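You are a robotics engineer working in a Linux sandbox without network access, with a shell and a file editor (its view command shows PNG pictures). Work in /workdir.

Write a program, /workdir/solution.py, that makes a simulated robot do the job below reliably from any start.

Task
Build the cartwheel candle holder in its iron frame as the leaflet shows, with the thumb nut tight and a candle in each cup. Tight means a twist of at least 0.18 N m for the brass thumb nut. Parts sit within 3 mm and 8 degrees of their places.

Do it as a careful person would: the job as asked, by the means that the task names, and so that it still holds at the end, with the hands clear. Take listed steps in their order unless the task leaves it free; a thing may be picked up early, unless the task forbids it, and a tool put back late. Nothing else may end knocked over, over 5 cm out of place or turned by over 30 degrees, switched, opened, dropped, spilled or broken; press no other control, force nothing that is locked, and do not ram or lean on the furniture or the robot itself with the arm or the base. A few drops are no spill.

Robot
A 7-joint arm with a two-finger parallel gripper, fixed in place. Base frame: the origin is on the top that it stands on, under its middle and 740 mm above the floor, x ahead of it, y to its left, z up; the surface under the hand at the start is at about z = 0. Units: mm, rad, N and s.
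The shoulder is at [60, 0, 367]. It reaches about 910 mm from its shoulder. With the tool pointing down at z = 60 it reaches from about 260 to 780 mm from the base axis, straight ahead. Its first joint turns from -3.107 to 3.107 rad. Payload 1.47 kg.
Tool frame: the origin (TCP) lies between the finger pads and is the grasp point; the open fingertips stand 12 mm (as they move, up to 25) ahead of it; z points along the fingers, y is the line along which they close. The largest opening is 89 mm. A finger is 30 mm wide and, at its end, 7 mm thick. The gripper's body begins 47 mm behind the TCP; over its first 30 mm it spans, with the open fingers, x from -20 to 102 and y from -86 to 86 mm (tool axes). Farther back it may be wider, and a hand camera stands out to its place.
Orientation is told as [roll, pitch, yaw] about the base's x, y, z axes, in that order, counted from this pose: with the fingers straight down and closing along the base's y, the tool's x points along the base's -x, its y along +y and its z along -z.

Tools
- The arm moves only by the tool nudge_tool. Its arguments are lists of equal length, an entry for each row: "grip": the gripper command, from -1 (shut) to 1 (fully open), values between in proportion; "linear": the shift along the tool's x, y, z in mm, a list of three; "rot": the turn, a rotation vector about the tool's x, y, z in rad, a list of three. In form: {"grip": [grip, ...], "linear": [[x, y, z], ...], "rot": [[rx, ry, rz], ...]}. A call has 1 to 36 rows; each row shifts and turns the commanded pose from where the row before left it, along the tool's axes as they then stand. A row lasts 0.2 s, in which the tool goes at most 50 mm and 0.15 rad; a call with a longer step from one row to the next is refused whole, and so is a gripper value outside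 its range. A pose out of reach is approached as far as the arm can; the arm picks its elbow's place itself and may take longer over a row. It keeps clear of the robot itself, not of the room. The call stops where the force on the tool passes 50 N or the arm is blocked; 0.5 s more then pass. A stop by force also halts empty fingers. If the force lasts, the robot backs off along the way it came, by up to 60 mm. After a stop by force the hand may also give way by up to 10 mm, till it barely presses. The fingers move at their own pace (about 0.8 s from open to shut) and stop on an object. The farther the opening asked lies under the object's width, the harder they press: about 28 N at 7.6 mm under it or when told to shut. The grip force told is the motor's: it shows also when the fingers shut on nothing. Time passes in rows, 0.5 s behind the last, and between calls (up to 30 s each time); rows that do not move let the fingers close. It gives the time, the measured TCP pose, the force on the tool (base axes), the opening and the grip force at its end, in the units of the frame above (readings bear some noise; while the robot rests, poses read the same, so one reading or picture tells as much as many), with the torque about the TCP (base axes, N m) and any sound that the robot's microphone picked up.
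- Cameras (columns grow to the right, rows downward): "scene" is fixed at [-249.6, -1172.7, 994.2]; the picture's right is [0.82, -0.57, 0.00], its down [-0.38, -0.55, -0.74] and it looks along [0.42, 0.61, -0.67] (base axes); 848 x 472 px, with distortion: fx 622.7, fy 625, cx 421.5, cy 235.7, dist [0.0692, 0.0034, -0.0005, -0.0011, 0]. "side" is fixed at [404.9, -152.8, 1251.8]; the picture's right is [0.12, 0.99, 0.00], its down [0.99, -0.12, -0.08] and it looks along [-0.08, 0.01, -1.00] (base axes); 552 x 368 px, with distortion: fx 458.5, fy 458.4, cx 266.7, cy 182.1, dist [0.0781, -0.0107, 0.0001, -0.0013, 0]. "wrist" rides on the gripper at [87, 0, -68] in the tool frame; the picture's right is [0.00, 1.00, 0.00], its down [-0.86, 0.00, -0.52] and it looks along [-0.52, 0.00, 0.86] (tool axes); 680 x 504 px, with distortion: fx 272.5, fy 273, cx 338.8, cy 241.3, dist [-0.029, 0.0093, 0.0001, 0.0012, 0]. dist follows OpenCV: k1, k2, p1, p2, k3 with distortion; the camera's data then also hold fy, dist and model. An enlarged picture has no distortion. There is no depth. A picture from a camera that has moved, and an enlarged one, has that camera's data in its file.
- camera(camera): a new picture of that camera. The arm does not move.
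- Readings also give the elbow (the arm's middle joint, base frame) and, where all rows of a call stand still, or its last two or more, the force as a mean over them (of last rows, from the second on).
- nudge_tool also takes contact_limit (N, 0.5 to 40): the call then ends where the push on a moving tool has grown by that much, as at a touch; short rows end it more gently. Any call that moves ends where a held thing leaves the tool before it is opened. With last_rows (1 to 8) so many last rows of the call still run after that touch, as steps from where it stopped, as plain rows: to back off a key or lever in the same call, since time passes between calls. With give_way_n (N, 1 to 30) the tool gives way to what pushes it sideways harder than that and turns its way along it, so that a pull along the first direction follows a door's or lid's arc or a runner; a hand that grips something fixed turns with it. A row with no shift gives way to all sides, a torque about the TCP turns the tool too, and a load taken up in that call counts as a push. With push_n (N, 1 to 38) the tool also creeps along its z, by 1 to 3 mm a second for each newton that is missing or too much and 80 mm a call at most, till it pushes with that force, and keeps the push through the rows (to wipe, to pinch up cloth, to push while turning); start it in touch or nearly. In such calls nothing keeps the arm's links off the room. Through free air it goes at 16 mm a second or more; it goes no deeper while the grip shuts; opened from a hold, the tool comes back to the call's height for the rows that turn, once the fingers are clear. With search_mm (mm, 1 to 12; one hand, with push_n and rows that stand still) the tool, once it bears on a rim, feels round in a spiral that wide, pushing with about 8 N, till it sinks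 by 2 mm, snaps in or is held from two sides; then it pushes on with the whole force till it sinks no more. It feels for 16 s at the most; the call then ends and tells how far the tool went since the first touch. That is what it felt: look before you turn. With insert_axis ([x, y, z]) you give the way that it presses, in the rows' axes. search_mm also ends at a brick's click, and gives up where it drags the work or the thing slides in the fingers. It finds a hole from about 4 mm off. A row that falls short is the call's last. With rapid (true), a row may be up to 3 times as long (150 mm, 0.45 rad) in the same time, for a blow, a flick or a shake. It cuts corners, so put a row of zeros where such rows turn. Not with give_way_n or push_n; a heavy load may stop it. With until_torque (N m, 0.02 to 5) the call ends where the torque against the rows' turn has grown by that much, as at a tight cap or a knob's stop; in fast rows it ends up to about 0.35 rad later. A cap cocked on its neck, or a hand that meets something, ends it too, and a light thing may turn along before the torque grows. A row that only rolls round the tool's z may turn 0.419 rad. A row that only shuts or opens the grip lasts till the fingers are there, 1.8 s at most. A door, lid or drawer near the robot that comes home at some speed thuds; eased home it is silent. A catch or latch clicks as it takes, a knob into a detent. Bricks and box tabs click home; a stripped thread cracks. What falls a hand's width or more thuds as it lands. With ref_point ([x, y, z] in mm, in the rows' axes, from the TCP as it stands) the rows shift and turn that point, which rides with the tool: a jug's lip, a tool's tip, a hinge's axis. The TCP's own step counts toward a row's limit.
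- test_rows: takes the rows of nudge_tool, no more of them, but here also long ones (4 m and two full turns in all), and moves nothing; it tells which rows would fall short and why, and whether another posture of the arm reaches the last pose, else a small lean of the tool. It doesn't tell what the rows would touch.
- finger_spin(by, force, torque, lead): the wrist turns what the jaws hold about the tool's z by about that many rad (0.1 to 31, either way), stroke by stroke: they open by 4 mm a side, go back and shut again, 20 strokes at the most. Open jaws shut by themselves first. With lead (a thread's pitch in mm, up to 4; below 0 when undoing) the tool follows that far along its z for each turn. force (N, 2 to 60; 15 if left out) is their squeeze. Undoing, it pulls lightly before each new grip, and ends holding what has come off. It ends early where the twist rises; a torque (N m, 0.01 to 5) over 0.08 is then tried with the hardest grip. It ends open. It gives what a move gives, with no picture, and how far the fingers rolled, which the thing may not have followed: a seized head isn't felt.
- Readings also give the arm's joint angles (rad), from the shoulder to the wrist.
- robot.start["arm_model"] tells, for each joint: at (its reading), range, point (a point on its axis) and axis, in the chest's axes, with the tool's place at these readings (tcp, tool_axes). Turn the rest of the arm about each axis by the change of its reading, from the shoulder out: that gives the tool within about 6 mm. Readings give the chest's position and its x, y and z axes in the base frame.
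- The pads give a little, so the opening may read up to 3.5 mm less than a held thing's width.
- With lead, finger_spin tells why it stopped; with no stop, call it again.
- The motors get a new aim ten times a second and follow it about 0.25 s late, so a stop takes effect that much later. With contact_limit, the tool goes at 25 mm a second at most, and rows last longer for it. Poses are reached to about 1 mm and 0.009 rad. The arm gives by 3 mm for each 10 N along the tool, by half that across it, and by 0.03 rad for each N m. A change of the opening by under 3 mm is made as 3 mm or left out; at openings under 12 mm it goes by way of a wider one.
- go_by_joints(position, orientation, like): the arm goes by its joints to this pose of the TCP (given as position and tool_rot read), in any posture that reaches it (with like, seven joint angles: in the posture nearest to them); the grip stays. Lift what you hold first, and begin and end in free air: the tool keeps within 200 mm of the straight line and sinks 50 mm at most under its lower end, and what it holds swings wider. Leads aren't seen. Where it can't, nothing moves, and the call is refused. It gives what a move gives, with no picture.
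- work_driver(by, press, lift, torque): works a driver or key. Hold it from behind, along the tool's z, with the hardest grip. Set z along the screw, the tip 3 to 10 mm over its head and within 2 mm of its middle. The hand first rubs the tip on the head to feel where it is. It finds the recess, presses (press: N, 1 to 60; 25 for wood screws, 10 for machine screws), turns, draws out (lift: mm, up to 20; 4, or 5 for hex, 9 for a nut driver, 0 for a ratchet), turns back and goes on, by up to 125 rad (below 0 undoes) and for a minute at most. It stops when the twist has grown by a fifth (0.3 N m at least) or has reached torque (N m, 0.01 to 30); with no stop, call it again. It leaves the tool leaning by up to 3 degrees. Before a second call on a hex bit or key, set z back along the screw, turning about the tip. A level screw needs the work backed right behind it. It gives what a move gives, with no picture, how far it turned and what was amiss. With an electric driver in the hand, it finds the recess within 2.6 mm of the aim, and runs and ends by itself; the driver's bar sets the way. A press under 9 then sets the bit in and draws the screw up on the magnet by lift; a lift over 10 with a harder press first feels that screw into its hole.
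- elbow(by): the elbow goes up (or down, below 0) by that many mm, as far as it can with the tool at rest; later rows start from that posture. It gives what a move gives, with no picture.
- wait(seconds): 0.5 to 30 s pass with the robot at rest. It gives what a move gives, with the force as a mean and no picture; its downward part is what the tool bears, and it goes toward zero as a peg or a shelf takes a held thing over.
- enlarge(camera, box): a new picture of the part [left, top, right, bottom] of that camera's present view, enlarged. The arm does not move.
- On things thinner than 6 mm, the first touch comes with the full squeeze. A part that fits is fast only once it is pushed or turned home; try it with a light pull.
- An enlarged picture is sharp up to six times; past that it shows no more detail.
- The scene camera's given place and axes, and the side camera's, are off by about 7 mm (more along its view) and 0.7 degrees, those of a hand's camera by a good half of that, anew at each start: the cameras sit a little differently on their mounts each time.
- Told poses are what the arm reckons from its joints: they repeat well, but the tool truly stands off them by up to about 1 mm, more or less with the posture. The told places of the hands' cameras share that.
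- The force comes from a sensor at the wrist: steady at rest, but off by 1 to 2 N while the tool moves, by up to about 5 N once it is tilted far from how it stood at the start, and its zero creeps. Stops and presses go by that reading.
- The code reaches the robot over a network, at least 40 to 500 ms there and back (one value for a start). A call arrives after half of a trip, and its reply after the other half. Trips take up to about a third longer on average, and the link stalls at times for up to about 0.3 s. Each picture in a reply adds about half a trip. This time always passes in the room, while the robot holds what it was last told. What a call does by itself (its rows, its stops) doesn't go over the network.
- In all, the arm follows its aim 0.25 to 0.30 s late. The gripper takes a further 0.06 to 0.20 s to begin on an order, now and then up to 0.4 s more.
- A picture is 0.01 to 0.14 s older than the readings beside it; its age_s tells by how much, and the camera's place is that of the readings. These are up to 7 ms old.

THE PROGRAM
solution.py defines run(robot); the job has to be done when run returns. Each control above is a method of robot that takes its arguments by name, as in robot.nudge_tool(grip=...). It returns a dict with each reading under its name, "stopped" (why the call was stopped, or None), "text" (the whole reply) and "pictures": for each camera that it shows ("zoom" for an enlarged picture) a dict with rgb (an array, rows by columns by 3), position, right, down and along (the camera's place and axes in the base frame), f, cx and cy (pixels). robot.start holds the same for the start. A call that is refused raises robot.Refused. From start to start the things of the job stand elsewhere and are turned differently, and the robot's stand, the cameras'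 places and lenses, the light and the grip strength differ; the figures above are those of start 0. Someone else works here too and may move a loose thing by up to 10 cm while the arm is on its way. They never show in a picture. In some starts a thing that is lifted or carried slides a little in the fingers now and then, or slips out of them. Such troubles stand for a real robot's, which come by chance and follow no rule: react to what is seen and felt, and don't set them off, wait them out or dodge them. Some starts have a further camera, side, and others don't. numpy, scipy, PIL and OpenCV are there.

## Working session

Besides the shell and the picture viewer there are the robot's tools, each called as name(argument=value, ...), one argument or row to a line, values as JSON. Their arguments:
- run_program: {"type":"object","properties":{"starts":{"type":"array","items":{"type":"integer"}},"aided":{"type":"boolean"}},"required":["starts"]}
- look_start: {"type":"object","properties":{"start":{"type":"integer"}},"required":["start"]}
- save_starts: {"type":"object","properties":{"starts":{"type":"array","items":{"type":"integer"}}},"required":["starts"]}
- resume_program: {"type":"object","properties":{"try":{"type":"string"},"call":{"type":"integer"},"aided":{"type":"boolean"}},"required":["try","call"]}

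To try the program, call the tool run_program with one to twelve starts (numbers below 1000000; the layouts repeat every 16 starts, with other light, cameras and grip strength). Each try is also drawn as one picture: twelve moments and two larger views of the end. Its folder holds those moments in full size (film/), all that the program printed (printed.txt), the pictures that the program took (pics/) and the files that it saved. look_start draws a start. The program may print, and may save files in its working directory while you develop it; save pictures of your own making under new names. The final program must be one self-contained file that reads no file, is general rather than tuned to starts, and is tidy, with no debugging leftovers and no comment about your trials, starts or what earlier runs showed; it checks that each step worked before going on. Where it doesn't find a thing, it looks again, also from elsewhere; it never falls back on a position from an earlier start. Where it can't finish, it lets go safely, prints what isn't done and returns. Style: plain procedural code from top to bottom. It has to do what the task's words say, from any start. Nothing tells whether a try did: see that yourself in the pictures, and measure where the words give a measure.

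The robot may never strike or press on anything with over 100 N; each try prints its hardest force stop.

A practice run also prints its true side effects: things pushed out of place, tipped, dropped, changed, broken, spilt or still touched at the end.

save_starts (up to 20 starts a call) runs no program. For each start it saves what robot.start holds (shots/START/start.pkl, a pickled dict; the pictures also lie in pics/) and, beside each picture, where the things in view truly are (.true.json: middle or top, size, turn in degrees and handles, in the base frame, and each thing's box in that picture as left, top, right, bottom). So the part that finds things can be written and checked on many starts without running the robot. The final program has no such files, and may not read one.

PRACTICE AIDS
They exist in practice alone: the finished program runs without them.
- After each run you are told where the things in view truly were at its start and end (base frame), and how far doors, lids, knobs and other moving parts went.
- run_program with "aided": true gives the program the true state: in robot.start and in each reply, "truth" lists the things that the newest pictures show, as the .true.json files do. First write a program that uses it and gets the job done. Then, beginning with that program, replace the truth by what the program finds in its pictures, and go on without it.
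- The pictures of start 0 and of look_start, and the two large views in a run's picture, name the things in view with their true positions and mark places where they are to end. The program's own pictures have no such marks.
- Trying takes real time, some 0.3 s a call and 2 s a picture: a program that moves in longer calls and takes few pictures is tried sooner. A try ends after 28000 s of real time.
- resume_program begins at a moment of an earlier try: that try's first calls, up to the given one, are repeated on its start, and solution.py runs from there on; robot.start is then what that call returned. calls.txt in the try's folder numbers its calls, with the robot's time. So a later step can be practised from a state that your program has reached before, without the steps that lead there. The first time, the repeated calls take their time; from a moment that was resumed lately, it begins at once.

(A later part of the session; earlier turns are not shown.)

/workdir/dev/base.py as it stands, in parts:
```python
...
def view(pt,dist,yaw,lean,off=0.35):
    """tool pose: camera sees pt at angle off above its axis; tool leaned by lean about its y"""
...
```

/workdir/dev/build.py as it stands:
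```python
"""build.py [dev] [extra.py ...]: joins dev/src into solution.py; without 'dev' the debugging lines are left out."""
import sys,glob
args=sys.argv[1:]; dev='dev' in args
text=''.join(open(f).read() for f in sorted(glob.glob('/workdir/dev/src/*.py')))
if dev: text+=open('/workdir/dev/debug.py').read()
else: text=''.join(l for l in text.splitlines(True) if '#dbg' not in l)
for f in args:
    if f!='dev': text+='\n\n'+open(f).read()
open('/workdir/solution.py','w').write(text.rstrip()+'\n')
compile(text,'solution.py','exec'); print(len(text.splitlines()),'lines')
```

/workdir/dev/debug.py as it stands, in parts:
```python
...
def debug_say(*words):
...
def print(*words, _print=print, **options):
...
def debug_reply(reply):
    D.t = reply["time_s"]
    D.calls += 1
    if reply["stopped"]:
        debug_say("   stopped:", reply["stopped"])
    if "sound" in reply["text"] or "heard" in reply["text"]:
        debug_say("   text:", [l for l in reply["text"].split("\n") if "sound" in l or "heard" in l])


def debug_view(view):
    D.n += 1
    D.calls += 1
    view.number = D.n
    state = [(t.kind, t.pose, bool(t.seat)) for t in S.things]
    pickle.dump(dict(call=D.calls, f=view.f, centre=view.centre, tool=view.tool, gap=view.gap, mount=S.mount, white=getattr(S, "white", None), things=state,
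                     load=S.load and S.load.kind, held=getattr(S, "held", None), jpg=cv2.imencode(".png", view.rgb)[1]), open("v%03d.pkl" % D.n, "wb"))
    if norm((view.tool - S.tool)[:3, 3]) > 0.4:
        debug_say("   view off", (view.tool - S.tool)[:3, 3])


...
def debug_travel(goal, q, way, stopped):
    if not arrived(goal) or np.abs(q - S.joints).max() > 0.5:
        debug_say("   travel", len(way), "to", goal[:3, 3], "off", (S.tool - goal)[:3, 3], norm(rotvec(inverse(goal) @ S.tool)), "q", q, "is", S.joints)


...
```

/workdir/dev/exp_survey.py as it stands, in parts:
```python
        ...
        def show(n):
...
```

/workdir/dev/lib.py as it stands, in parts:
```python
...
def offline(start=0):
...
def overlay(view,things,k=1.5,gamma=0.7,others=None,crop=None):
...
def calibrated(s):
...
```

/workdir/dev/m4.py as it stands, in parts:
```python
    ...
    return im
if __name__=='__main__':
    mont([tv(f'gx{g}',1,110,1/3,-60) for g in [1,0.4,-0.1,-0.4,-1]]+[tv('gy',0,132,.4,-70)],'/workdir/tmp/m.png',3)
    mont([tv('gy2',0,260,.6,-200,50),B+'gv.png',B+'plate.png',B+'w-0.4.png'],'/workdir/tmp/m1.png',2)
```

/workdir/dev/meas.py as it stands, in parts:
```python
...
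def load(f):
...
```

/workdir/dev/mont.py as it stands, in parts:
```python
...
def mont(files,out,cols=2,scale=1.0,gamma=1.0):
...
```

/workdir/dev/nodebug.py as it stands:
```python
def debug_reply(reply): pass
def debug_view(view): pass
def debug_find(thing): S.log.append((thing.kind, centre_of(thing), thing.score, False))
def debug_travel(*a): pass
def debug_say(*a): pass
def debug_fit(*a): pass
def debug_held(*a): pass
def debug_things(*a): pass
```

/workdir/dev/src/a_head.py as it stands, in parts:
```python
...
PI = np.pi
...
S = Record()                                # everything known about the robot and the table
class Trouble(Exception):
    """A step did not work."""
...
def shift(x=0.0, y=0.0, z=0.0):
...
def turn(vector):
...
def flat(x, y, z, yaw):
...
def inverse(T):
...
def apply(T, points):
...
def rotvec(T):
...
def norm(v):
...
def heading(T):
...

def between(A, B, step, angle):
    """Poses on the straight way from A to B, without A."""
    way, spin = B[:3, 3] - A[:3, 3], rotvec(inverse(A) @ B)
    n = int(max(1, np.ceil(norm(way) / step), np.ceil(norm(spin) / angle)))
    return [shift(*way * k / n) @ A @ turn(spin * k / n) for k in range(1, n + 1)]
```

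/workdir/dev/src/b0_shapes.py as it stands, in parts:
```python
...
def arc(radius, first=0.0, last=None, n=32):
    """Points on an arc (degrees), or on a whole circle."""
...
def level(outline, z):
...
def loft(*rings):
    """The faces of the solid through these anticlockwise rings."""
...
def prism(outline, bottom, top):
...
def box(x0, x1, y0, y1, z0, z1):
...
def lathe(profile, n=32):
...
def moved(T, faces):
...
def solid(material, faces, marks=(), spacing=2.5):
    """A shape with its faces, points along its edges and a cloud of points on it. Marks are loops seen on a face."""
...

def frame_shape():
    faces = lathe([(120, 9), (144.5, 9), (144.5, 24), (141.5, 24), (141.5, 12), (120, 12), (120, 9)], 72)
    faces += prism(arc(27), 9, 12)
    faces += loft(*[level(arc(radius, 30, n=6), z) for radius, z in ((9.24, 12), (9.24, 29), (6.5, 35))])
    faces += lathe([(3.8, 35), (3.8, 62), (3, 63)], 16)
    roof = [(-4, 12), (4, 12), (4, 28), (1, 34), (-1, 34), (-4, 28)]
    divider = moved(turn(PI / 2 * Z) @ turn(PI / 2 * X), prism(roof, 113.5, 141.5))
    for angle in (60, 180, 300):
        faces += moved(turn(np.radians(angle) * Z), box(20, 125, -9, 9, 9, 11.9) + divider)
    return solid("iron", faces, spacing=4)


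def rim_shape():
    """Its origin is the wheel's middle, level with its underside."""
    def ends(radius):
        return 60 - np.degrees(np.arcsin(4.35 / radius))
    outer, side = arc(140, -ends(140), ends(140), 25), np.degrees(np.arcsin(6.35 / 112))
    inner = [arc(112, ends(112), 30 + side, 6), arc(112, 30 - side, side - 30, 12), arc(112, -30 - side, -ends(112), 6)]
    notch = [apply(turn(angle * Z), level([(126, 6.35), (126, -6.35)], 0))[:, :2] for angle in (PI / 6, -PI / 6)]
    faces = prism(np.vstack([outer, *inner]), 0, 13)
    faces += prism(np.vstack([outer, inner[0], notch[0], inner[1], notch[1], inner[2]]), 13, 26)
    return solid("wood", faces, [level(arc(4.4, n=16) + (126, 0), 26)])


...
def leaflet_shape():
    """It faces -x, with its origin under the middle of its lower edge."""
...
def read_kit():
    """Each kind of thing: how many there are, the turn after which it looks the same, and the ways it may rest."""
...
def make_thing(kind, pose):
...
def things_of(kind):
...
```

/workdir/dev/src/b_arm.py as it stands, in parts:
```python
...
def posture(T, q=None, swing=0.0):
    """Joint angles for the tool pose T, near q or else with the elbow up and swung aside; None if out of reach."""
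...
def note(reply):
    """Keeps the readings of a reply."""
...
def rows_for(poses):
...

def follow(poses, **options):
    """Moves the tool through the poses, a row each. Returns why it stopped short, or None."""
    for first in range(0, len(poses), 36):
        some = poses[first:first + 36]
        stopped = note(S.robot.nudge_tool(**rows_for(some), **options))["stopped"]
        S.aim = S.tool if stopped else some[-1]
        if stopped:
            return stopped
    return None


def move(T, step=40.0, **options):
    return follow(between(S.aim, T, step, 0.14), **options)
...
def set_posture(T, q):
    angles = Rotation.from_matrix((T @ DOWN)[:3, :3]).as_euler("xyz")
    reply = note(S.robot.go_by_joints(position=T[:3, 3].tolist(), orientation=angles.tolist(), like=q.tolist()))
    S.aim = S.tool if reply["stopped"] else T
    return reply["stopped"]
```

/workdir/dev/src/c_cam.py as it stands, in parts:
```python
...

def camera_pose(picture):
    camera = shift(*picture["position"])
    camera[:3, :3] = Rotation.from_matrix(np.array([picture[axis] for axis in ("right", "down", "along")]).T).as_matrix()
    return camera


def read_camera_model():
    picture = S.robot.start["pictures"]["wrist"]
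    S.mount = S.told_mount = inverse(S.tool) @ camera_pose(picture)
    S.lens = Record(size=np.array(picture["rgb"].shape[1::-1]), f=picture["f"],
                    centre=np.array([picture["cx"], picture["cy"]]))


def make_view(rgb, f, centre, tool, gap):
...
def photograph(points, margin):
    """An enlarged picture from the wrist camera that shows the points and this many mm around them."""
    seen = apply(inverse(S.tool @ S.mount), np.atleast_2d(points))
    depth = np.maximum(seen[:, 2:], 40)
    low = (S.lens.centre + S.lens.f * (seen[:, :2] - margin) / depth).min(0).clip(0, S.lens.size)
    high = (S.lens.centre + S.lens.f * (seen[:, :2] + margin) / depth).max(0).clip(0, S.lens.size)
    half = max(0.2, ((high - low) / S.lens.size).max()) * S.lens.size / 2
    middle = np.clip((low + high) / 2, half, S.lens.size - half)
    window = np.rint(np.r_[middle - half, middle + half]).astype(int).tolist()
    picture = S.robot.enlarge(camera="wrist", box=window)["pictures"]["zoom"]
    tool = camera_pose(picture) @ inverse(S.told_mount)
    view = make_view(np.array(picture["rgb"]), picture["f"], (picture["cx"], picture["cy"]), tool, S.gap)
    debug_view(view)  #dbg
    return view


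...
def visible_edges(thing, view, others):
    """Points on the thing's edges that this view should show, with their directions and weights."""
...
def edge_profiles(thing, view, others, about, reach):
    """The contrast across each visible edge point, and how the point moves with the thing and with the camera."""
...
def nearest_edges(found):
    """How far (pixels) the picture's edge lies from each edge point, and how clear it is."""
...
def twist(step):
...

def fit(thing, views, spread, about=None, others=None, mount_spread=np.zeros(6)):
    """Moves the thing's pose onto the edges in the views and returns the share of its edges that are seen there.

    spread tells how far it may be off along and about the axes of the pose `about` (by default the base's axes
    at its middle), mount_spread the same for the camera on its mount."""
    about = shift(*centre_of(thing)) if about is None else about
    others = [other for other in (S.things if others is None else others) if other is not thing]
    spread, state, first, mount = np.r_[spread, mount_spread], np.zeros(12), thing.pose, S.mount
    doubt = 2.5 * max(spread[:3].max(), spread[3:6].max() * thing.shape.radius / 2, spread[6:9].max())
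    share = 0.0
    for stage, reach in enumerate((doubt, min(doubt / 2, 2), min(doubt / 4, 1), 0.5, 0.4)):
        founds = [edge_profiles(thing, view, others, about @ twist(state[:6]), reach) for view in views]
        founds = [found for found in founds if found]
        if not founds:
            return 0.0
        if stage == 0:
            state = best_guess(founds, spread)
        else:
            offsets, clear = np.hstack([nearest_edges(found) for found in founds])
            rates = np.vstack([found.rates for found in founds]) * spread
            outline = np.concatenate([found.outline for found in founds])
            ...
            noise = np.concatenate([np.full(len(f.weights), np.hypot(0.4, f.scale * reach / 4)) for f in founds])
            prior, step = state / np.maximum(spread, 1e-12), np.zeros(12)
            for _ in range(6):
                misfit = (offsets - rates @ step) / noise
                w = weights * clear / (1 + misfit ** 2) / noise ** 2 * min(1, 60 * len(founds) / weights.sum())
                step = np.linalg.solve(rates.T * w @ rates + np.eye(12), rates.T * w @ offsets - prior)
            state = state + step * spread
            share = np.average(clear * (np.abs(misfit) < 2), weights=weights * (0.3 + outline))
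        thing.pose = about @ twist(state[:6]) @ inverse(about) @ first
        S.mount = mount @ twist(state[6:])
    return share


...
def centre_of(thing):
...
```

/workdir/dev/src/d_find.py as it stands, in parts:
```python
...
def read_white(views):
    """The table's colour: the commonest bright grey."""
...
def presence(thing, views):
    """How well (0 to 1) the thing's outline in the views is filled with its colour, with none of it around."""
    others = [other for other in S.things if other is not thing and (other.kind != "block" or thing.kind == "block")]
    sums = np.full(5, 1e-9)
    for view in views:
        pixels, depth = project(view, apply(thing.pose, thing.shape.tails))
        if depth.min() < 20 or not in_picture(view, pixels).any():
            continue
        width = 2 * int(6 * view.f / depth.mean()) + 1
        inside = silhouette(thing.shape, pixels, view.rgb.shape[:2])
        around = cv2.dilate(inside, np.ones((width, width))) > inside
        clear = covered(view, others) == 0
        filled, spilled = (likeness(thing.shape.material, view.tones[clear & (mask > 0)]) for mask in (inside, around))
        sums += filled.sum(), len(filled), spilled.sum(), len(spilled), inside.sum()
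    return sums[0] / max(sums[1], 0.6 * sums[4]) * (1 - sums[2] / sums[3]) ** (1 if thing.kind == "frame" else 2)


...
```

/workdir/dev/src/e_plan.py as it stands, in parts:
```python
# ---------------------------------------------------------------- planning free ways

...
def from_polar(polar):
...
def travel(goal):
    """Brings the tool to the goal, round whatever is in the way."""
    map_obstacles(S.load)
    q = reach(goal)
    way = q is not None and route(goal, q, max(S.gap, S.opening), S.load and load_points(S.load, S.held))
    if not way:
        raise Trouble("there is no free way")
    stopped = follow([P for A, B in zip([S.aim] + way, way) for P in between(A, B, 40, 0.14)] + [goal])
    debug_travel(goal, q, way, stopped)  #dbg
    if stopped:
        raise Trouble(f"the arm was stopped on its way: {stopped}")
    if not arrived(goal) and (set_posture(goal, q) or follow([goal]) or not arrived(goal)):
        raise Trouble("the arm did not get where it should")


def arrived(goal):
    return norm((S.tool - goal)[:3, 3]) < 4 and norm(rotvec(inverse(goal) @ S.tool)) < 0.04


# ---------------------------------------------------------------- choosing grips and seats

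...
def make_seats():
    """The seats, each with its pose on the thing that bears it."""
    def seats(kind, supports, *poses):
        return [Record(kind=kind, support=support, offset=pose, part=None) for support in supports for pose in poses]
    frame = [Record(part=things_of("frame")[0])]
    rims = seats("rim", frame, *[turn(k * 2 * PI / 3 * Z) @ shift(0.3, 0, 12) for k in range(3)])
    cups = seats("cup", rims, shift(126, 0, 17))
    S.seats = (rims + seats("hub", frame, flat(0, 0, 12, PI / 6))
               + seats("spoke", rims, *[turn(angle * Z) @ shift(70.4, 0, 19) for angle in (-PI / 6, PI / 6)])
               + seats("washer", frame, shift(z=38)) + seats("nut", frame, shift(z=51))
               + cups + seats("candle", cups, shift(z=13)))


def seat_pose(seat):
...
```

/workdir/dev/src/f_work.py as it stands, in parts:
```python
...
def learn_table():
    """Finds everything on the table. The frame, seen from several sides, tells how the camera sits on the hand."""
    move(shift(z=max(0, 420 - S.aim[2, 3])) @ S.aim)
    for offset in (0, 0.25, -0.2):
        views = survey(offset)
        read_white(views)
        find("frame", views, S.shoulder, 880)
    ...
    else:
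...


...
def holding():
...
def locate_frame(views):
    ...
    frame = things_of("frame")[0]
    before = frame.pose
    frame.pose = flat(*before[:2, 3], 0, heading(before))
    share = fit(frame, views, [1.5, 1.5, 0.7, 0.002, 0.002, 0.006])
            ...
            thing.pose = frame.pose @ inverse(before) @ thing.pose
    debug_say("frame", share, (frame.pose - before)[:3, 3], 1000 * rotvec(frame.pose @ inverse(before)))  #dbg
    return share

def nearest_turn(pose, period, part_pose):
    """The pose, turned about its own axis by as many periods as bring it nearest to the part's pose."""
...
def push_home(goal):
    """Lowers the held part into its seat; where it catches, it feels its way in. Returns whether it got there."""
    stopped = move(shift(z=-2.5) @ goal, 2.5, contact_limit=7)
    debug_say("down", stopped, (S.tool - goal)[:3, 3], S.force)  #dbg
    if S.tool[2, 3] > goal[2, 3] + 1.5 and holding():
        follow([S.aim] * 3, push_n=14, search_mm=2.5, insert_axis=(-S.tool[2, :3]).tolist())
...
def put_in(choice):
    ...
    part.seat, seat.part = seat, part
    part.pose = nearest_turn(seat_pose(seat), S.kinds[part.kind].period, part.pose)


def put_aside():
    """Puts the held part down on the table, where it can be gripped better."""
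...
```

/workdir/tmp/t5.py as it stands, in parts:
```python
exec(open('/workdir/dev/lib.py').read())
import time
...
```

```bash
cd /workdir && grep -v "find\|view off" runs/010_start0/log.txt | cut -c1-180 | sed -n 62,80p; grep -l "^start" runs/00[89]*/printed.txt | head -3; grep -h "^start\|^x \|^y \|^down\|^up\|^wait" runs/008_start*/printed.txt | head -30 | cut -c1-140
cat > dev/show.py <<'E'
"""show.py RUN cols scale n1 n2 ...: overlays of the saved views (with the state after the fit where there is one)."""
exec(open('/workdir/dev/lib.py').read())
def load_view(run,n,label=''):
    d=pickle.load(open(f'{run}/v{n:03d}.pkl','rb')); S.mount=d['mount']
    if d['white'] is not None: S.white=d['white']
    v=make_view(cv2.imdecode(d['jpg'],1),d['f'],d['centre'],d['tool'],d['gap']); v.d=d
    fs=sorted(glob.glob(f'{run}/f{n:03d}_{label}*.pkl')); st=pickle.load(open(fs[0],'rb')) if fs else d['things']; v.label=fs[0].split('/')[-1][:-4] if fs else str(n)
    if not hasattr(S,'kinds'): read_kit(); S.stand=S.things[0]; S.leaf=leaflet_shape()
    S.things=[S.stand]
    for k,p,seated in st[1:]:
        t=Record(kind=k,shape=S.leaf,pose=p,seat=None) if k=='leaflet' else make_thing(k,p); t.seated=seated; S.things.append(t)
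    return v
def rundir(r): return glob.glob(f'/workdir/runs/*{r}')[0]
if __name__=='__main__':
    run=rundir(sys.argv[1]); ims=[]
    for a in sys.argv[4:]:
        v=load_view(run,int(a.rstrip('r'))); k=float(sys.argv[3])
        im=overlay(v,[] if a.endswith('r') else S.things[1:],k=k,others=S.things); cv2.putText(im,v.label,(4,14),0,.5,(0,0,255),1); ims.append(im)
    mont(ims,'/workdir/tmp/m.png',int(sys.argv[2]))
E
python3 dev/show.py 010_start0 2 1.2 15 16 28 29
```

```text
 216.4 c79 p23 cpu45 felt [-2.94 -0.76  0.44] [0.1 0.2 0.9]
 219.7 c83 p24 cpu45 frame 0.66 [-0.98 -1.77  0.57] [ -0.62   0.52 -11.54]
 219.7 c83 p24 cpu45 seated? 0.92 0.37 [-1.14 -0.29  1.18] 0.02
 219.7 c83 p24 cpu45    fit seated rim [ 264.89 -251.16   26.55] yaw -2.2 score 0.89 p 24
 219.7 c83 p24 cpu47 grip hub [315.71 415.05  13.  ] cost 0.89 play 18 [ 0.   -0.    0.34]
 229.4 c85 p25 cpu47    fit far0 hub [315.71 415.05  13.  ] yaw 0.31 score 0.78 p 25
 229.4 c85 p25 cpu47    fit far hub [316.23 415.3   13.  ] yaw 0.31 score 0.82 p 25
 229.4 c85 p25 cpu47 grip hub [316.23 415.3   13.  ] cost 0.89 play 18 [ 0.   -0.    0.33]
 231.1 c87 p26 cpu48    fit near hub [316.41 414.81  13.  ] yaw 0.31 score 0.81 p 26
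 236.0 c90 p26 cpu48 gap 55.1 off [ 1.19 -0.31 -0.16]
 244.7 c94 p28 cpu48 held 0.69 [ 0.97  0.   -0.33] [ 2.88 -0.77  3.78] gap 55.1
 244.7 c94 p28 cpu49 frame 0.73 [-0.27 -1.08 -0.87] [ 2.05 -0.93 -2.89]
 244.7 c94 p28 cpu49    fit hover hub [ 325.26 -170.22   83.52] yaw -0.63 score 0.81 p 28
 246.1 c95 p28 cpu49 astray 2.59 left [-0.18  0.12  0.32] [-0.07  1.8  -7.32]
 251.8 c96 p28 cpu49    stopped: stopped in row 25: the force on the tool changed by as much as was asked; the commanded pose now lies on the row's line, as far along as the tool g
 251.8 c96 p28 cpu49 down stopped in row 25: the force on the tool changed by as much as was asked; the commanded pose now lies on the row's line, as far along as the tool got [0.8
 268.9 c97 p28 cpu49 felt [ 1.12  1.42 -0.88] [-0.8 -7.7  7.1]
 272.7 c101 p29 cpu49 frame 0.81 [-0.88 -0.37 -1.28] [-1.17  0.28  1.37]
 272.7 c101 p29 cpu49 seated? 0.79 0.32 [1.4  0.56 2.95] 0.0
runs/008_start13/printed.txt
start [0.5 0.  0.5] [0.5 0.  0.5] [-2.28  3.28 -0.08] [0. 0. 0. 0. 0. 0. 0.]
x [ 0.3 -0.2  0.5] [-0.1 -0.2  0.5] [-1.71  2.46 -2.08] [ 0. -2.  0.  0.  0.  0.  2.]
x [1.6 0.4 0.2] [0.8 0.4 0.2] [-1.71  2.46 -2.08] [ 0.  3.  0. -5.  0.  0.  0.]
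x [1.4 0.3 0.1] [0.2 0.3 0.1] [-1.71  2.46 -2.08] [ 0.  3.  0. -5.  0.  0.  0.]
x [1.4 0.3 0.1] [-0.2  0.3  0.1] [-1.71  2.46 -2.08] [ 0.  3.  0. -5.  0.  0.  0.]
x [1.4 0.3 0.1] [-0.6  0.3  0.1] [-1.71  2.46 -2.08] [ 0.  3.  0. -5.  0.  0.  0.]
x [1.4 0.3 0.1] [-0.2  0.3  0.1] [-1.71  2.46 -2.08] [ 0.  3.  0. -5.  0.  0.  0.]
x [1.4 0.3 0.1] [0.2 0.3 0.1] [-1.71  2.46 -2.08] [ 0.  3.  0. -5.  0.  0.  0.]
x [1.4 0.3 0.1] [0.6 0.3 0.1] [-1.71  2.46 -2.08] [ 0.  3.  0. -5.  0.  0.  0.]
x [ 0.  -0.2  0. ] [-0.4 -0.2  0. ] [-2.85  4.11 -2.08] [-2. -2.  0.  0.  0.  0.  2.]
x [ 0.2 -0.1  0.2] [ 0.2 -0.1  0.2] [-1.71  2.46 -2.08] [ 0. -2.  0.  0.  0.  0.  2.]
y [0.7 0.9 0.1] [0.7 0.5 0.1] [-1.71  2.46 -2.08] [ 0.  2.  2. -3.  1.  0.  3.]
y [0.6 0.8 0. ] [0.6 0.  0. ] [-1.71  2.46 -2.08] [ 0.  2.  2. -1.  1.  0.  3.]
y [0.6 0.8 0. ] [ 0.6 -0.4  0. ] [-1.71  2.46 -2.08] [ 0.  2.  2. -1.  1.  0.  3.]
y [0.1 1.9 0. ] [0.1 0.3 0. ] [-1.71  2.46 -2.08] [ 1.  2.  5. -3.  1.  0.  7.]
y [0.1 1.8 0. ] [ 0.1 -0.2  0. ] [-1.71  2.46 -2.08] [ 1.  2.  3. -3.  1.  0.  7.]
y [0.1 1.8 0. ] [0.1 0.2 0. ] [-1.71  2.46 -2.08] [ 1.  2.  3. -3.  1.  0.  7.]
y [0.6 0.6 0.1] [ 0.6 -0.6  0.1] [-1.71  2.46 -2.08] [ 0.  2.  2. -1.  1.  0.  2.]
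y [0.6 0.7 0.2] [ 0.6 -0.1  0.2] [-1.71  2.46 -2.08] [ 0.  2.  2. -1.  1.  0.  3.]
y [0.6 0.7 0.2] [0.6 0.3 0.2] [-1.71  2.46 -2.08] [ 0.  2.  2. -1.  1.  0.  3.]
y [ 0.1 -0.5 -0.1] [ 0.1 -0.5 -0.1] [-1.71  2.46 -2.08] [-2. -2.  2.  0.  0.  0.  2.]
down [ 0.2 -0.2 -7.6] [ 0.2 -0.2  0.4] [-2.85  4.11 -2.08] [ -2.  28.   2.   4.   3. -32.  -2.]
down [  0.   -0.4 -15.5] [ 0.  -0.4  0.5] [-2.85  4.11 -2.08] [  0.  59.   2.   6.   8. -63.  -5.]
down [  0.5   0.  -24.3] [ 0.5  0.  -0.3] [-1.21  5.25 -2.08] [   0.   94.    3.    4.   14. -100.   -9.]
down [  0.6   0.1 -31.9] [0.6 0.1 0.1] [-2.28  3.29 -2.08] [   0.  125.    3.    4.   19. -131.  -12.]
up [  0.1  -0.2 -16.2] [ 0.1 -0.2 -0.2] [-1.14  1.64 -2.08] [ -4.  59.   5.   7.   8. -70.  -3.]
up [-0.1 -0.6  0. ] [-0.1 -0.6  0. ] [-1.14  1.64 -2.08] [-7. -4.  7.  4.  1. -6.  2.]
wait [ 0.  -0.4 -0.1] [ 0.  -0.4 -0.1] [-1.14  1.64 -2.08] [-7. -2.  7.  4.  1. -6.  0.]
```

View /workdir/tmp/m.png

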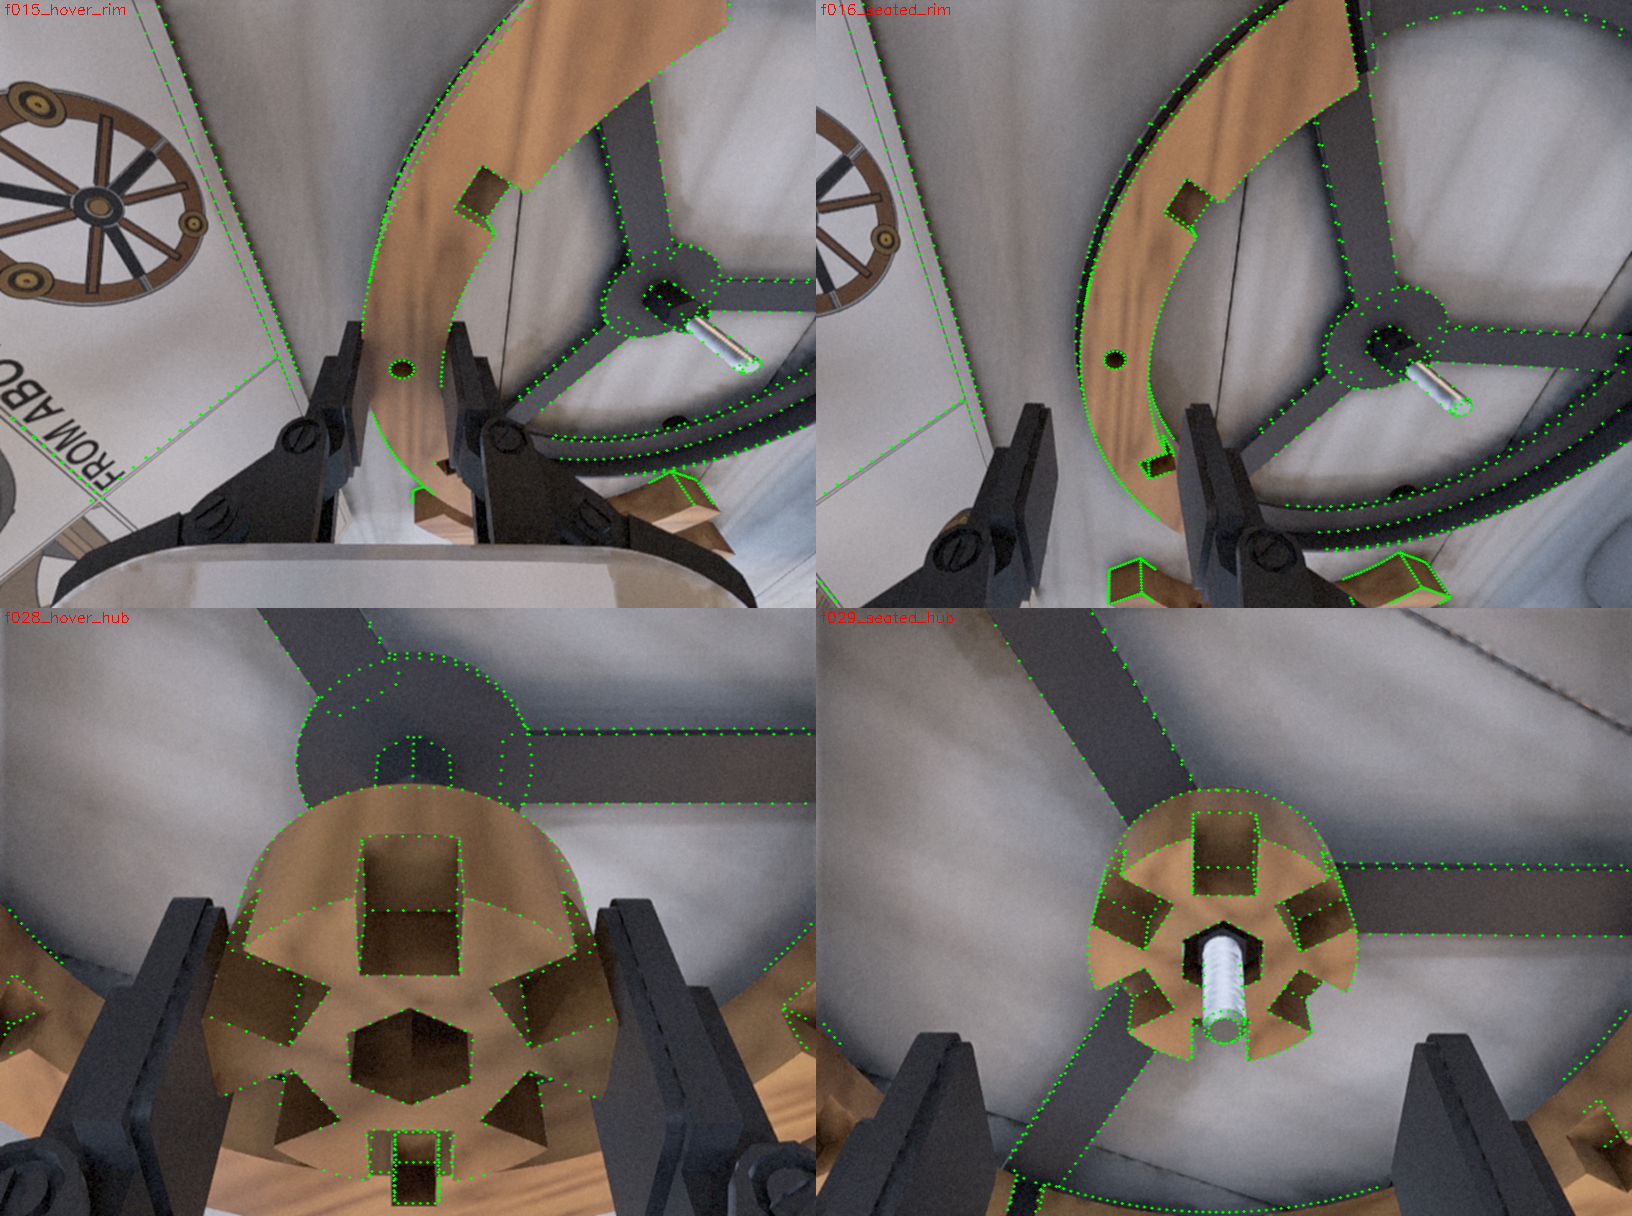

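```bash
cd /workdir && cat > dev/refine.py <<'E'
"""Joint regression of the edge rings of a shape over many views."""
exec(open('/workdir/dev/show.py').read().split("if __name__")[0])
def rows(thing,view,others,classify,reach=1.2):
    about=shift(*centre_of(thing))
    f=edge_profiles(thing,view,others,about,reach)
    if not f: return None
    P=visible_edges(thing,view,others)[0]; L=apply(inverse(thing.pose),P)
    off,clear=nearest_edges(f)
    local=f.rates[:,:3]@thing.pose[:3,:3]
    items=[classify(p) for p in L]     # list of (name, direction) pairs for each point
    return Record(off=off,clear=clear,w=f.weights,rates=f.rates,local=local,items=items,scale=f.scale)
def solve(obs,prior=1.5):
    """obs: list of (rows, {group name: (columns of rates, sd)})"""
    idx={}; sd=[]
    def col(n,s):
        if n not in idx: idx[n]=len(sd); sd.append(s)
        return idx[n]
    I,J,Vv,y,w,noise=[],[],[],[],[],[]; r=0
    for o,groups in obs:
        n=len(o.off)
        for g,(cols,sds) in groups.items():
            for c,s in zip(cols,sds):
                if s>0: I+=list(range(r,r+n)); J+=[col((g,c),s)]*n; Vv+=list(o.rates[:,c])
        for i,its in enumerate(o.items):
            for name,d in its: I.append(r+i); J.append(col(name,prior)); Vv.append(o.local[i]@d)
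        y+=list(o.off); w+=list(o.clear*(o.w>0)*min(1,150/n)); noise+=[np.hypot(.4,.12*o.scale)]*n; r+=n
    from scipy import sparse
    A=sparse.csr_matrix((Vv,(I,J)),shape=(r,len(sd))); y,w,noise,sd=map(np.array,(y,w,noise,sd)); x=np.zeros(len(sd))
    for it in range(25):
        k=max(1,4-it/4); m=(y-A@x)/noise/k; ww=w/(1+m**2)/noise**2
        H=(A.T@sparse.diags(ww)@A).toarray()+np.diag(1/sd**2); x=np.linalg.solve(H,A.T@(ww*y))
    C=np.sqrt(np.diag(np.linalg.inv(H)))
    return {n:(x[i],C[i]) for n,i in idx.items()}
def rings(p,tag=''):
    r=np.hypot(p[0],p[1]); n=f'{tag}r{r:5.0f} z{p[2]:5.1f}'
    return [(n+' dr',np.array([p[0],p[1],0])/max(r,1e-6)),(n+' dz',Z)]
E
cat > tmp/t6.py <<'E'
exec(open('/workdir/dev/refine.py').read())
offline(0); read_kit()
def cl(p):
    r=np.hypot(p[0],p[1]); a=np.arctan2(p[1],p[0]); k=np.round((a-PI/3)/(2*PI/3)); R=turn((PI/3+k*2*PI/3)*Z)[:3,:3]; q=R.T@p
    if abs(abs(q[1])-9)<.01 and q[0]>19: return [(f'arm z{p[2]:.1f} dy',R@Y*np.sign(q[1])),(f'arm z{p[2]:.1f} dz',Z)] if min(abs(p[2]-9),abs(p[2]-11.9))<.01 else []
    if abs(q[1])<4.01 and q[0]>113 and p[2]>12.1 and abs(p[2]-24)>.01:
        if min(abs(p[2]-28),abs(p[2]-34))<.01 and 113.6<q[0]<141.4: return [(f'div z{p[2]:.1f} dy',R@Y*np.sign(q[1])),(f'div z{p[2]:.1f} dz',Z)]
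        return [(f'div end{q[0]:.0f}',R@X)] if min(abs(q[0]-113.5),abs(q[0]-141.5))<.01 else []
    for R0 in (144.5,141.5,120,27):
        if abs(r-R0)<.2 and min(abs(p[2]-z) for z in (9,12,24))<.01: return rings(np.r_[p[:2]*R0/r,p[2]])
    if r<4 and p[2]>61.9: return rings(p,'stud')
    if r<4: return [('stud r',np.r_[p[:2]/r,0])]
    if r<10 and min(abs(p[2]-z) for z in (12,29,35))<.01: return [(f'hex z{p[2]:.0f} dr',np.r_[p[:2]/r,0]),(f'hex z{p[2]:.0f} dz',Z)]
    return []
obs=[]
for s in SURVEYS:
    V,F=calibrated(s); read_kit(); read_white(V[:8])
    for k,p in pickle.load(open(f'tmp/things{s}.pkl','rb'))[2:]: S.things.append(make_thing(k,p))
    fr=things_of('frame')[0]; fr.pose=F
    for t in [fr]+things_of('rim')+things_of('hub'):
        if t is not fr: fit(t,V,[1,1,0,0,0,.01])
        for i,v in enumerate(V):
            o=rows(t,v,[x for x in S.things if x is not t],cl if t is fr else (lambda p:[]),1.5)
            if o: obs.append((o,{(s,id(t)):(range(6),[2,2,0,0,0,.01]),(s,'m'):(range(6,12),[2,2,2,.005,.005,.005]),(s,'v',i):(range(6,12),[.2,.2,.2,.0007,.0007,.0007])}))
run=rundir('010_start0')
for n in range(8,30):
    v=load_view(run,n)
    if n<15: continue
    fr=things_of('frame')[0]
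    o=rows(fr,v,[x for x in S.things if x is not fr],cl,1.5)
    if o: obs.append((o,{(0,n):(range(6),[2,2,2,.005,.005,.01])}))
res=solve(obs)
for n in sorted(k for k in res if isinstance(k,str)): print(n,'%.2f +- %.2f'%res[n])
print([round(res[((s,'m'),8)][0],2) for s in SURVEYS])
E
python3 tmp/t6.py
```

```text
Traceback (most recent call last):
  File "/workdir/tmp/t6.py", line 27, in <module>
    v=load_view(run,n)
  File "<string>", line 9, in load_view
AttributeError: 'types.SimpleNamespace' object has no attribute 'stand'
```

```bash
cd /workdir && sed -i "s/if not hasattr(S,'kinds'): read_kit(); S.stand/if not hasattr(S,'stand'): read_kit(); S.stand/" dev/show.py && python3 tmp/t6.py
```

```text
arm z11.9 dy 0.05 +- 0.01
arm z11.9 dz 0.46 +- 0.05
arm z9.0 dy 0.02 +- 0.03
arm z9.0 dz 0.71 +- 0.08
div end113 0.65 +- 0.07
div end114 0.66 +- 0.05
div end141 -0.05 +- 0.10
div end142 -0.02 +- 0.07
div z28.0 dy 0.15 +- 0.05
div z28.0 dz 1.71 +- 0.24
div z34.0 dy 0.18 +- 0.02
div z34.0 dz 1.31 +- 0.10
hex z12 dr -0.09 +- 0.08
hex z12 dz 0.77 +- 0.17
hex z29 dr 0.04 +- 0.09
hex z29 dz -0.09 +- 0.72
hex z35 dr -1.66 +- 0.06
hex z35 dz 1.61 +- 0.15
r   27 z  9.0 dr -0.17 +- 0.04
r   27 z  9.0 dz -0.29 +- 0.13
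r   27 z 12.0 dr 0.08 +- 0.02
r   27 z 12.0 dz 0.65 +- 0.07
r  120 z  9.0 dr 0.01 +- 0.03
r  120 z  9.0 dz 0.29 +- 0.08
r  120 z 12.0 dr -0.11 +- 0.02
r  120 z 12.0 dz 0.71 +- 0.05
r  141 z 12.0 dr -0.40 +- 0.10
r  141 z 12.0 dz 0.48 +- 0.26
r  141 z 24.0 dr 0.27 +- 0.03
r  141 z 24.0 dz 1.27 +- 0.08
r  142 z 12.0 dr -0.42 +- 0.03
r  142 z 12.0 dz 0.56 +- 0.07
r  142 z 24.0 dr 0.31 +- 0.02
r  142 z 24.0 dz 1.19 +- 0.03
r  144 z  9.0 dr 0.08 +- 0.04
r  144 z  9.0 dz 1.03 +- 0.08
r  144 z 24.0 dr 0.04 +- 0.02
r  144 z 24.0 dz 0.76 +- 0.03
r  145 z  9.0 dr 0.05 +- 0.08
r  145 z  9.0 dz 0.96 +- 0.15
r  145 z 24.0 dr 0.05 +- 0.03
r  145 z 24.0 dz 0.72 +- 0.06
stud r 0.22 +- 0.03
studr    3 z 62.5 dr 0.00 +- 0.94
studr    3 z 62.5 dz 0.00 +- 1.17
studr    3 z 63.0 dr 0.19 +- 0.03
studr    3 z 63.0 dz 0.19 +- 0.08
studr    4 z 62.0 dr -0.19 +- 0.03
studr    4 z 62.0 dz -0.28 +- 0.11
[np.float64(-0.48), np.float64(-0.62), np.float64(-0.78), np.float64(-0.95), np.float64(-0.76), np.float64(-0.93), np.float64(-0.98), np.float64(-0.72), np.float64(-0.84), np.float64(-0.91), np.float64(-0.75), np.float64(-0.8), np.float64(-1.2)]
```

```bash
cd /workdir && cat > dev/ed.py <<'E'
def edit(path,*pairs):
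    p='/workdir/dev/src/'+path if '/' not in path else path; s=open(p).read()
    for old,new in zip(pairs[::2],pairs[1::2]):
        if isinstance(old,tuple):
            a=s.index(old[0]); b=s.index(old[1],a) if old[1] else len(s); s=s[:a]+new+s[b:]
        else:
            assert s.count(old)==1,(s.count(old),old); s=s.replace(old,new)
    open(p,'w').write(s)
E
python3 - <<'E'
exec(open('/workdir/dev/ed.py').read())
edit('b0_shapes.py',('def frame_shape','def rim_shape'),'''def frame_shape():
    faces = lathe([(120, 10), (144.5, 10), (144.5, 25), (141.6, 25), (141.5, 13), (120, 13), (120, 10)], 72)
    faces += prism(arc(27), 10, 13)
    faces += loft(*[level(arc(radius, 30, n=6), z) for radius, z in ((9.24, 13), (9.24, 29.5), (4.9, 37))])
    faces += lathe([(4, 37), (4, 62.3), (3.2, 63.5)], 16)
    roof = [(-4.1, 13), (4.1, 13), (4.1, 29.5), (1.1, 35.3), (-1.1, 35.3), (-4.1, 29.5)]
    divider = moved(turn(PI / 2 * Z) @ turn(PI / 2 * X), prism(roof, 114, 141.5))
    for angle in (60, 180, 300):
        faces += moved(turn(np.radians(angle) * Z), box(25, 120, -9, 9, 10, 12.9) + divider)
    return solid("iron", faces, spacing=4)


''')
edit('b_arm.py','''        S.aim = S.tool if stopped else some[-1]
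        if stopped:
            return stopped
''','''        S.aim = some[-1]
        if stopped or not arrived(S.aim):
            S.aim = S.tool
            return stopped or "it fell short"
        S.aim = halfway(S.aim, S.tool)
''','''def follow(''','''def arrived(goal):
    return norm((S.tool - goal)[:3, 3]) < 9 and norm(rotvec(inverse(goal) @ S.tool)) < 0.06


def follow(''','''    """Moves the tool through the poses, a row each. Returns why it stopped short, or None."""''','''    """Moves the tool through the poses, a row each. Returns why it stopped short, or None.

    The rows are relative, so the pose that the arm is thought to aim at is drawn towards the readings."""''',
'''    for first in range(0, len(poses), 36):
        some = poses[first:first + 36]
        stopped = note(S.robot.nudge_tool(**rows_for(some), **options))["stopped"]
        S.aim = some[-1]
        if stopped or not arrived(S.aim):
            S.aim = S.tool
            return stopped or "it fell short"
        S.aim = halfway(S.aim, S.tool)
    return None
''','''    for first in range(0, len(poses), 36):
        some = poses[first:first + 36]
        stopped = note(S.robot.nudge_tool(**rows_for(some), **options))["stopped"]
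        S.aim = S.tool if stopped else some[-1]
        if stopped:
            return stopped
    if arrived(S.aim, 3):
        S.aim = halfway(S.aim, S.tool)
    return None
''','''def arrived(goal):
    return norm((S.tool - goal)[:3, 3]) < 9 and norm(rotvec(inverse(goal) @ S.tool)) < 0.06
''','''def arrived(goal, slack):
    return norm((S.tool - goal)[:3, 3]) < slack and norm(rotvec(inverse(goal) @ S.tool)) < slack / 100
''','''    S.aim = S.tool if reply["stopped"] else T
    return reply["stopped"]
''','''    S.aim = S.tool if reply["stopped"] else T
    return reply["stopped"] or follow([S.aim])
''')
edit('a_head.py','def between(','''def halfway(A, B):
    return shift(*(B - A)[:3, 3] / 2) @ A @ turn(rotvec(inverse(A) @ B) / 2)


def between(''')
edit('e_plan.py',('    if not arrived(goal) and','# ------'),'''    if not arrived(goal, 3):
        move(goal)
    if not arrived(goal, 3):
        S.aim = S.tool
        if set_posture(goal, q) or not arrived(goal, 4):
            raise Trouble("the arm did not get where it should")


''','shift(0.3, 0, 12)','shift(0.4, 0, 13)','flat(0, 0, 12, PI / 6)','flat(0, 0, 13, PI / 6)','shift(z=38)','shift(z=39)','shift(z=51)','shift(z=52)')
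edit('c_cam.py',('def camera_pose','    S.lens ='),'''def read_camera_model():
    picture = S.robot.start["pictures"]["wrist"]
    camera = shift(*picture["position"])
    camera[:3, :3] = Rotation.from_matrix(np.array([picture[axis] for axis in ("right", "down", "along")]).T).as_matrix()
    S.mount = inverse(S.tool) @ camera
    S.told_mount = S.mount  #dbg
''','''    tool = camera_pose(picture) @ inverse(S.told_mount)
''','','picture["cy"]), tool, S.gap)','picture["cy"]), S.tool, S.gap)',
'def fit(thing, views, spread, about=None, others=None, mount_spread=np.zeros(6)):','def fit(thing, views, spread, about=None, others=None, riders=(), mount_spread=np.zeros(6)):',
'at its middle), mount_spread the same for the camera on its mount."""','at its middle), mount_spread the same for the camera on its mount. The riders move with the thing."""',
'''    others = [other for other in (S.things if others is None else others) if other is not thing]
    spread, state, first, mount = np.r_[spread, mount_spread], np.zeros(12), thing.pose, S.mount
''','''    group = [(one, one.pose, [other for other in (S.things if others is None else others) if other is not one])
             for one in (thing, *riders)]
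    spread, state, mount = np.r_[spread, mount_spread], np.zeros(12), S.mount
''','''        founds = [edge_profiles(thing, view, others, about @ twist(state[:6]), reach) for view in views]
''','''        founds = [edge_profiles(one, view, rest, about @ twist(state[:6]), reach) for one, _, rest in group for view in views]
''','''        thing.pose = about @ twist(state[:6]) @ inverse(about) @ first
''','''        for one, first, _ in group:
            one.pose = about @ twist(state[:6]) @ inverse(about) @ first
''')
edit('d_find.py','''    others = [other for other in S.things if other is not thing and (other.kind != "block" or thing.kind == "block")]
    sums''','''    alike = ("brass", "wax") if thing.shape.material in ("brass", "wax") else (thing.shape.material,)
    others = [other for other in S.things if other is not thing
              and (other.shape.material in alike or other.kind in ("stand", "leaflet", "candle"))]
    sums''')
edit('f_work.py',('    before = frame.pose\n','    debug_say("frame"'),'''    before, seated = frame.pose, [thing for thing in S.things if thing.seat]
    riders = [thing for thing in seated if thing.kind in ("rim", "hub")]
    carried = [(thing, inverse(before) @ thing.pose) for thing in seated]
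    frame.pose = flat(*before[:2, 3], 0, heading(before))
    for thing, offset in carried:
        thing.pose = frame.pose @ offset
    share = fit(frame, views, [1.5, 1.5, 0.5, 0.002, 0.002, 0.006], riders=riders)
    for thing, offset in carried:
        thing.pose = frame.pose @ offset
''','if S.tool[2, 3] > goal[2, 3] + 1.5 and holding():','if S.tool[2, 3] > goal[2, 3] + 2.5 and holding():',
'''    move(shift(z=max(0, 420 - S.aim[2, 3])) @ S.aim)
''','''    move(shift(z=max(0, 450 - S.aim[2, 3])) @ S.aim)
    high = from_polar([0, 450, 500, 0, 0, 0])
    set_posture(high, posture(high))
''','''    part.pose = nearest_turn(seat_pose(seat), S.kinds[part.kind].period, part.pose)


''','''    goal = nearest_turn(seat_pose(seat), S.kinds[part.kind].period, part.pose)
    part.pose = halfway(goal, part.pose)


''')
edit('/workdir/dev/debug.py','not arrived(goal) or','not arrived(goal, 3) or','''    if norm((view.tool - S.tool)[:3, 3]) > 0.4:
        debug_say("   view off", (view.tool - S.tool)[:3, 3])
''','','''reply["stopped"])
    if''','''reply["stopped"][:90])
    if''')
edit('f_work.py','debug_say("down", stopped, ','debug_say("down", bool(stopped), ','    stopped = move(shift(z=-2.5) @ goal, 2.5, contact_limit=7)\n    debug_say("down", bool(stopped), ','    move(shift(z=-2.5) @ goal, 2.5, contact_limit=7)\n    debug_say("down", ')
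E
python3 dev/build.py dev
```

```text
1429 lines
```

run_program(
  starts=[0],
)

```text
start 0: the program ran to its end; ended at 2241 s after 1206 calls; force stops 0; side effects: none; picture: runs/011_start0/film.png
truly, at the start (base frame, mm): iron wheel frame middle [327.0, -168.0, 32.0], turned -5.0 degrees; curved rim piece middle [345.0, 56.0, 13.0], turned 91.0 degrees; brass candle cup middle [560.0, -526.0, 18.0], turned 137.0 degrees; beeswax candle middle [430.0, -385.0, 56.0], turned -90.0 degrees; curved rim piece middle [300.0, 132.0, 13.0], turned 90.0 degrees; brass candle cup middle [287.0, -672.0, 18.0], turned -83.0 degrees; beeswax candle middle [430.0, -465.0, 56.0], turned -90.0 degrees; curved rim piece middle [301.0, 239.0, 13.0], turned 98.0 degrees; brass candle cup middle [507.0, -435.0, 18.0], turned -172.0 degrees; beeswax candle middle [430.0, -545.0, 56.0], turned -90.0 degrees; slotted wheel hub middle [316.0, 417.0, 13.0], turned -12.0 degrees; wheel spoke middle [230.0, -355.0, 8.0], turned 0.0 degrees; wheel spoke middle [216.0, -412.0, 8.0], turned 163.0 degrees; wheel spoke middle [456.0, -648.0, 8.0], turned 76.0 degrees; wheel spoke middle [263.0, -497.0, 8.0], turned -26.0 degrees; wheel spoke middle [76.0, -484.0, 8.0], turned -142.0 degrees
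truly, at the end (base frame, mm): iron wheel frame middle [327.0, -168.0, 32.0], turned -5.0 degrees; curved rim piece middle [285.0, -78.0, 26.0], turned 115.0 degrees; brass candle cup middle [560.0, -526.0, 18.0], turned 137.0 degrees; beeswax candle middle [430.0, -385.0, 56.0], turned -90.0 degrees; curved rim piece middle [271.0, -250.0, 26.0], turned -125.0 degrees; brass candle cup middle [287.0, -672.0, 18.0], turned -83.0 degrees; beeswax candle middle [430.0, -465.0, 56.0], turned -90.0 degrees; curved rim piece middle [426.0, -176.0, 26.0], turned -5.0 degrees; brass candle cup middle [507.0, -435.0, 18.0], turned -172.0 degrees; beeswax candle middle [430.0, -545.0, 56.0], turned -90.0 degrees; slotted wheel hub middle [327.0, -168.0, 26.0], turned -125.0 degrees; wheel spoke middle [322.0, -238.0, 32.0], turned -94.0 degrees; wheel spoke middle [390.0, -138.0, 32.0], turned -155.0 degrees; wheel spoke middle [269.0, -128.0, 32.0], turned -35.0 degrees; wheel spoke middle [264.0, -198.0, 32.0], turned 26.0 degrees; wheel spoke middle [333.0, -98.0, 32.0], turned -95.0 degrees
Trying again, because the rim is no longer where it was.
Trying again, because the rim is no longer where it was.
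Trying again, because the rim is no longer where it was.
Trying again, because the nut slipped out of the fingers.
Trying again, because a nut is not to be seen.
Trying again, because a nut is not to be seen.
Trying again, because a nut is not to be seen.
Trying again, because a nut is not to be seen.
Trying again, because a nut is not to be seen.
Not seated: ['nut', 'cup', 'cup', 'cup', 'candle', 'candle', 'candle']
```

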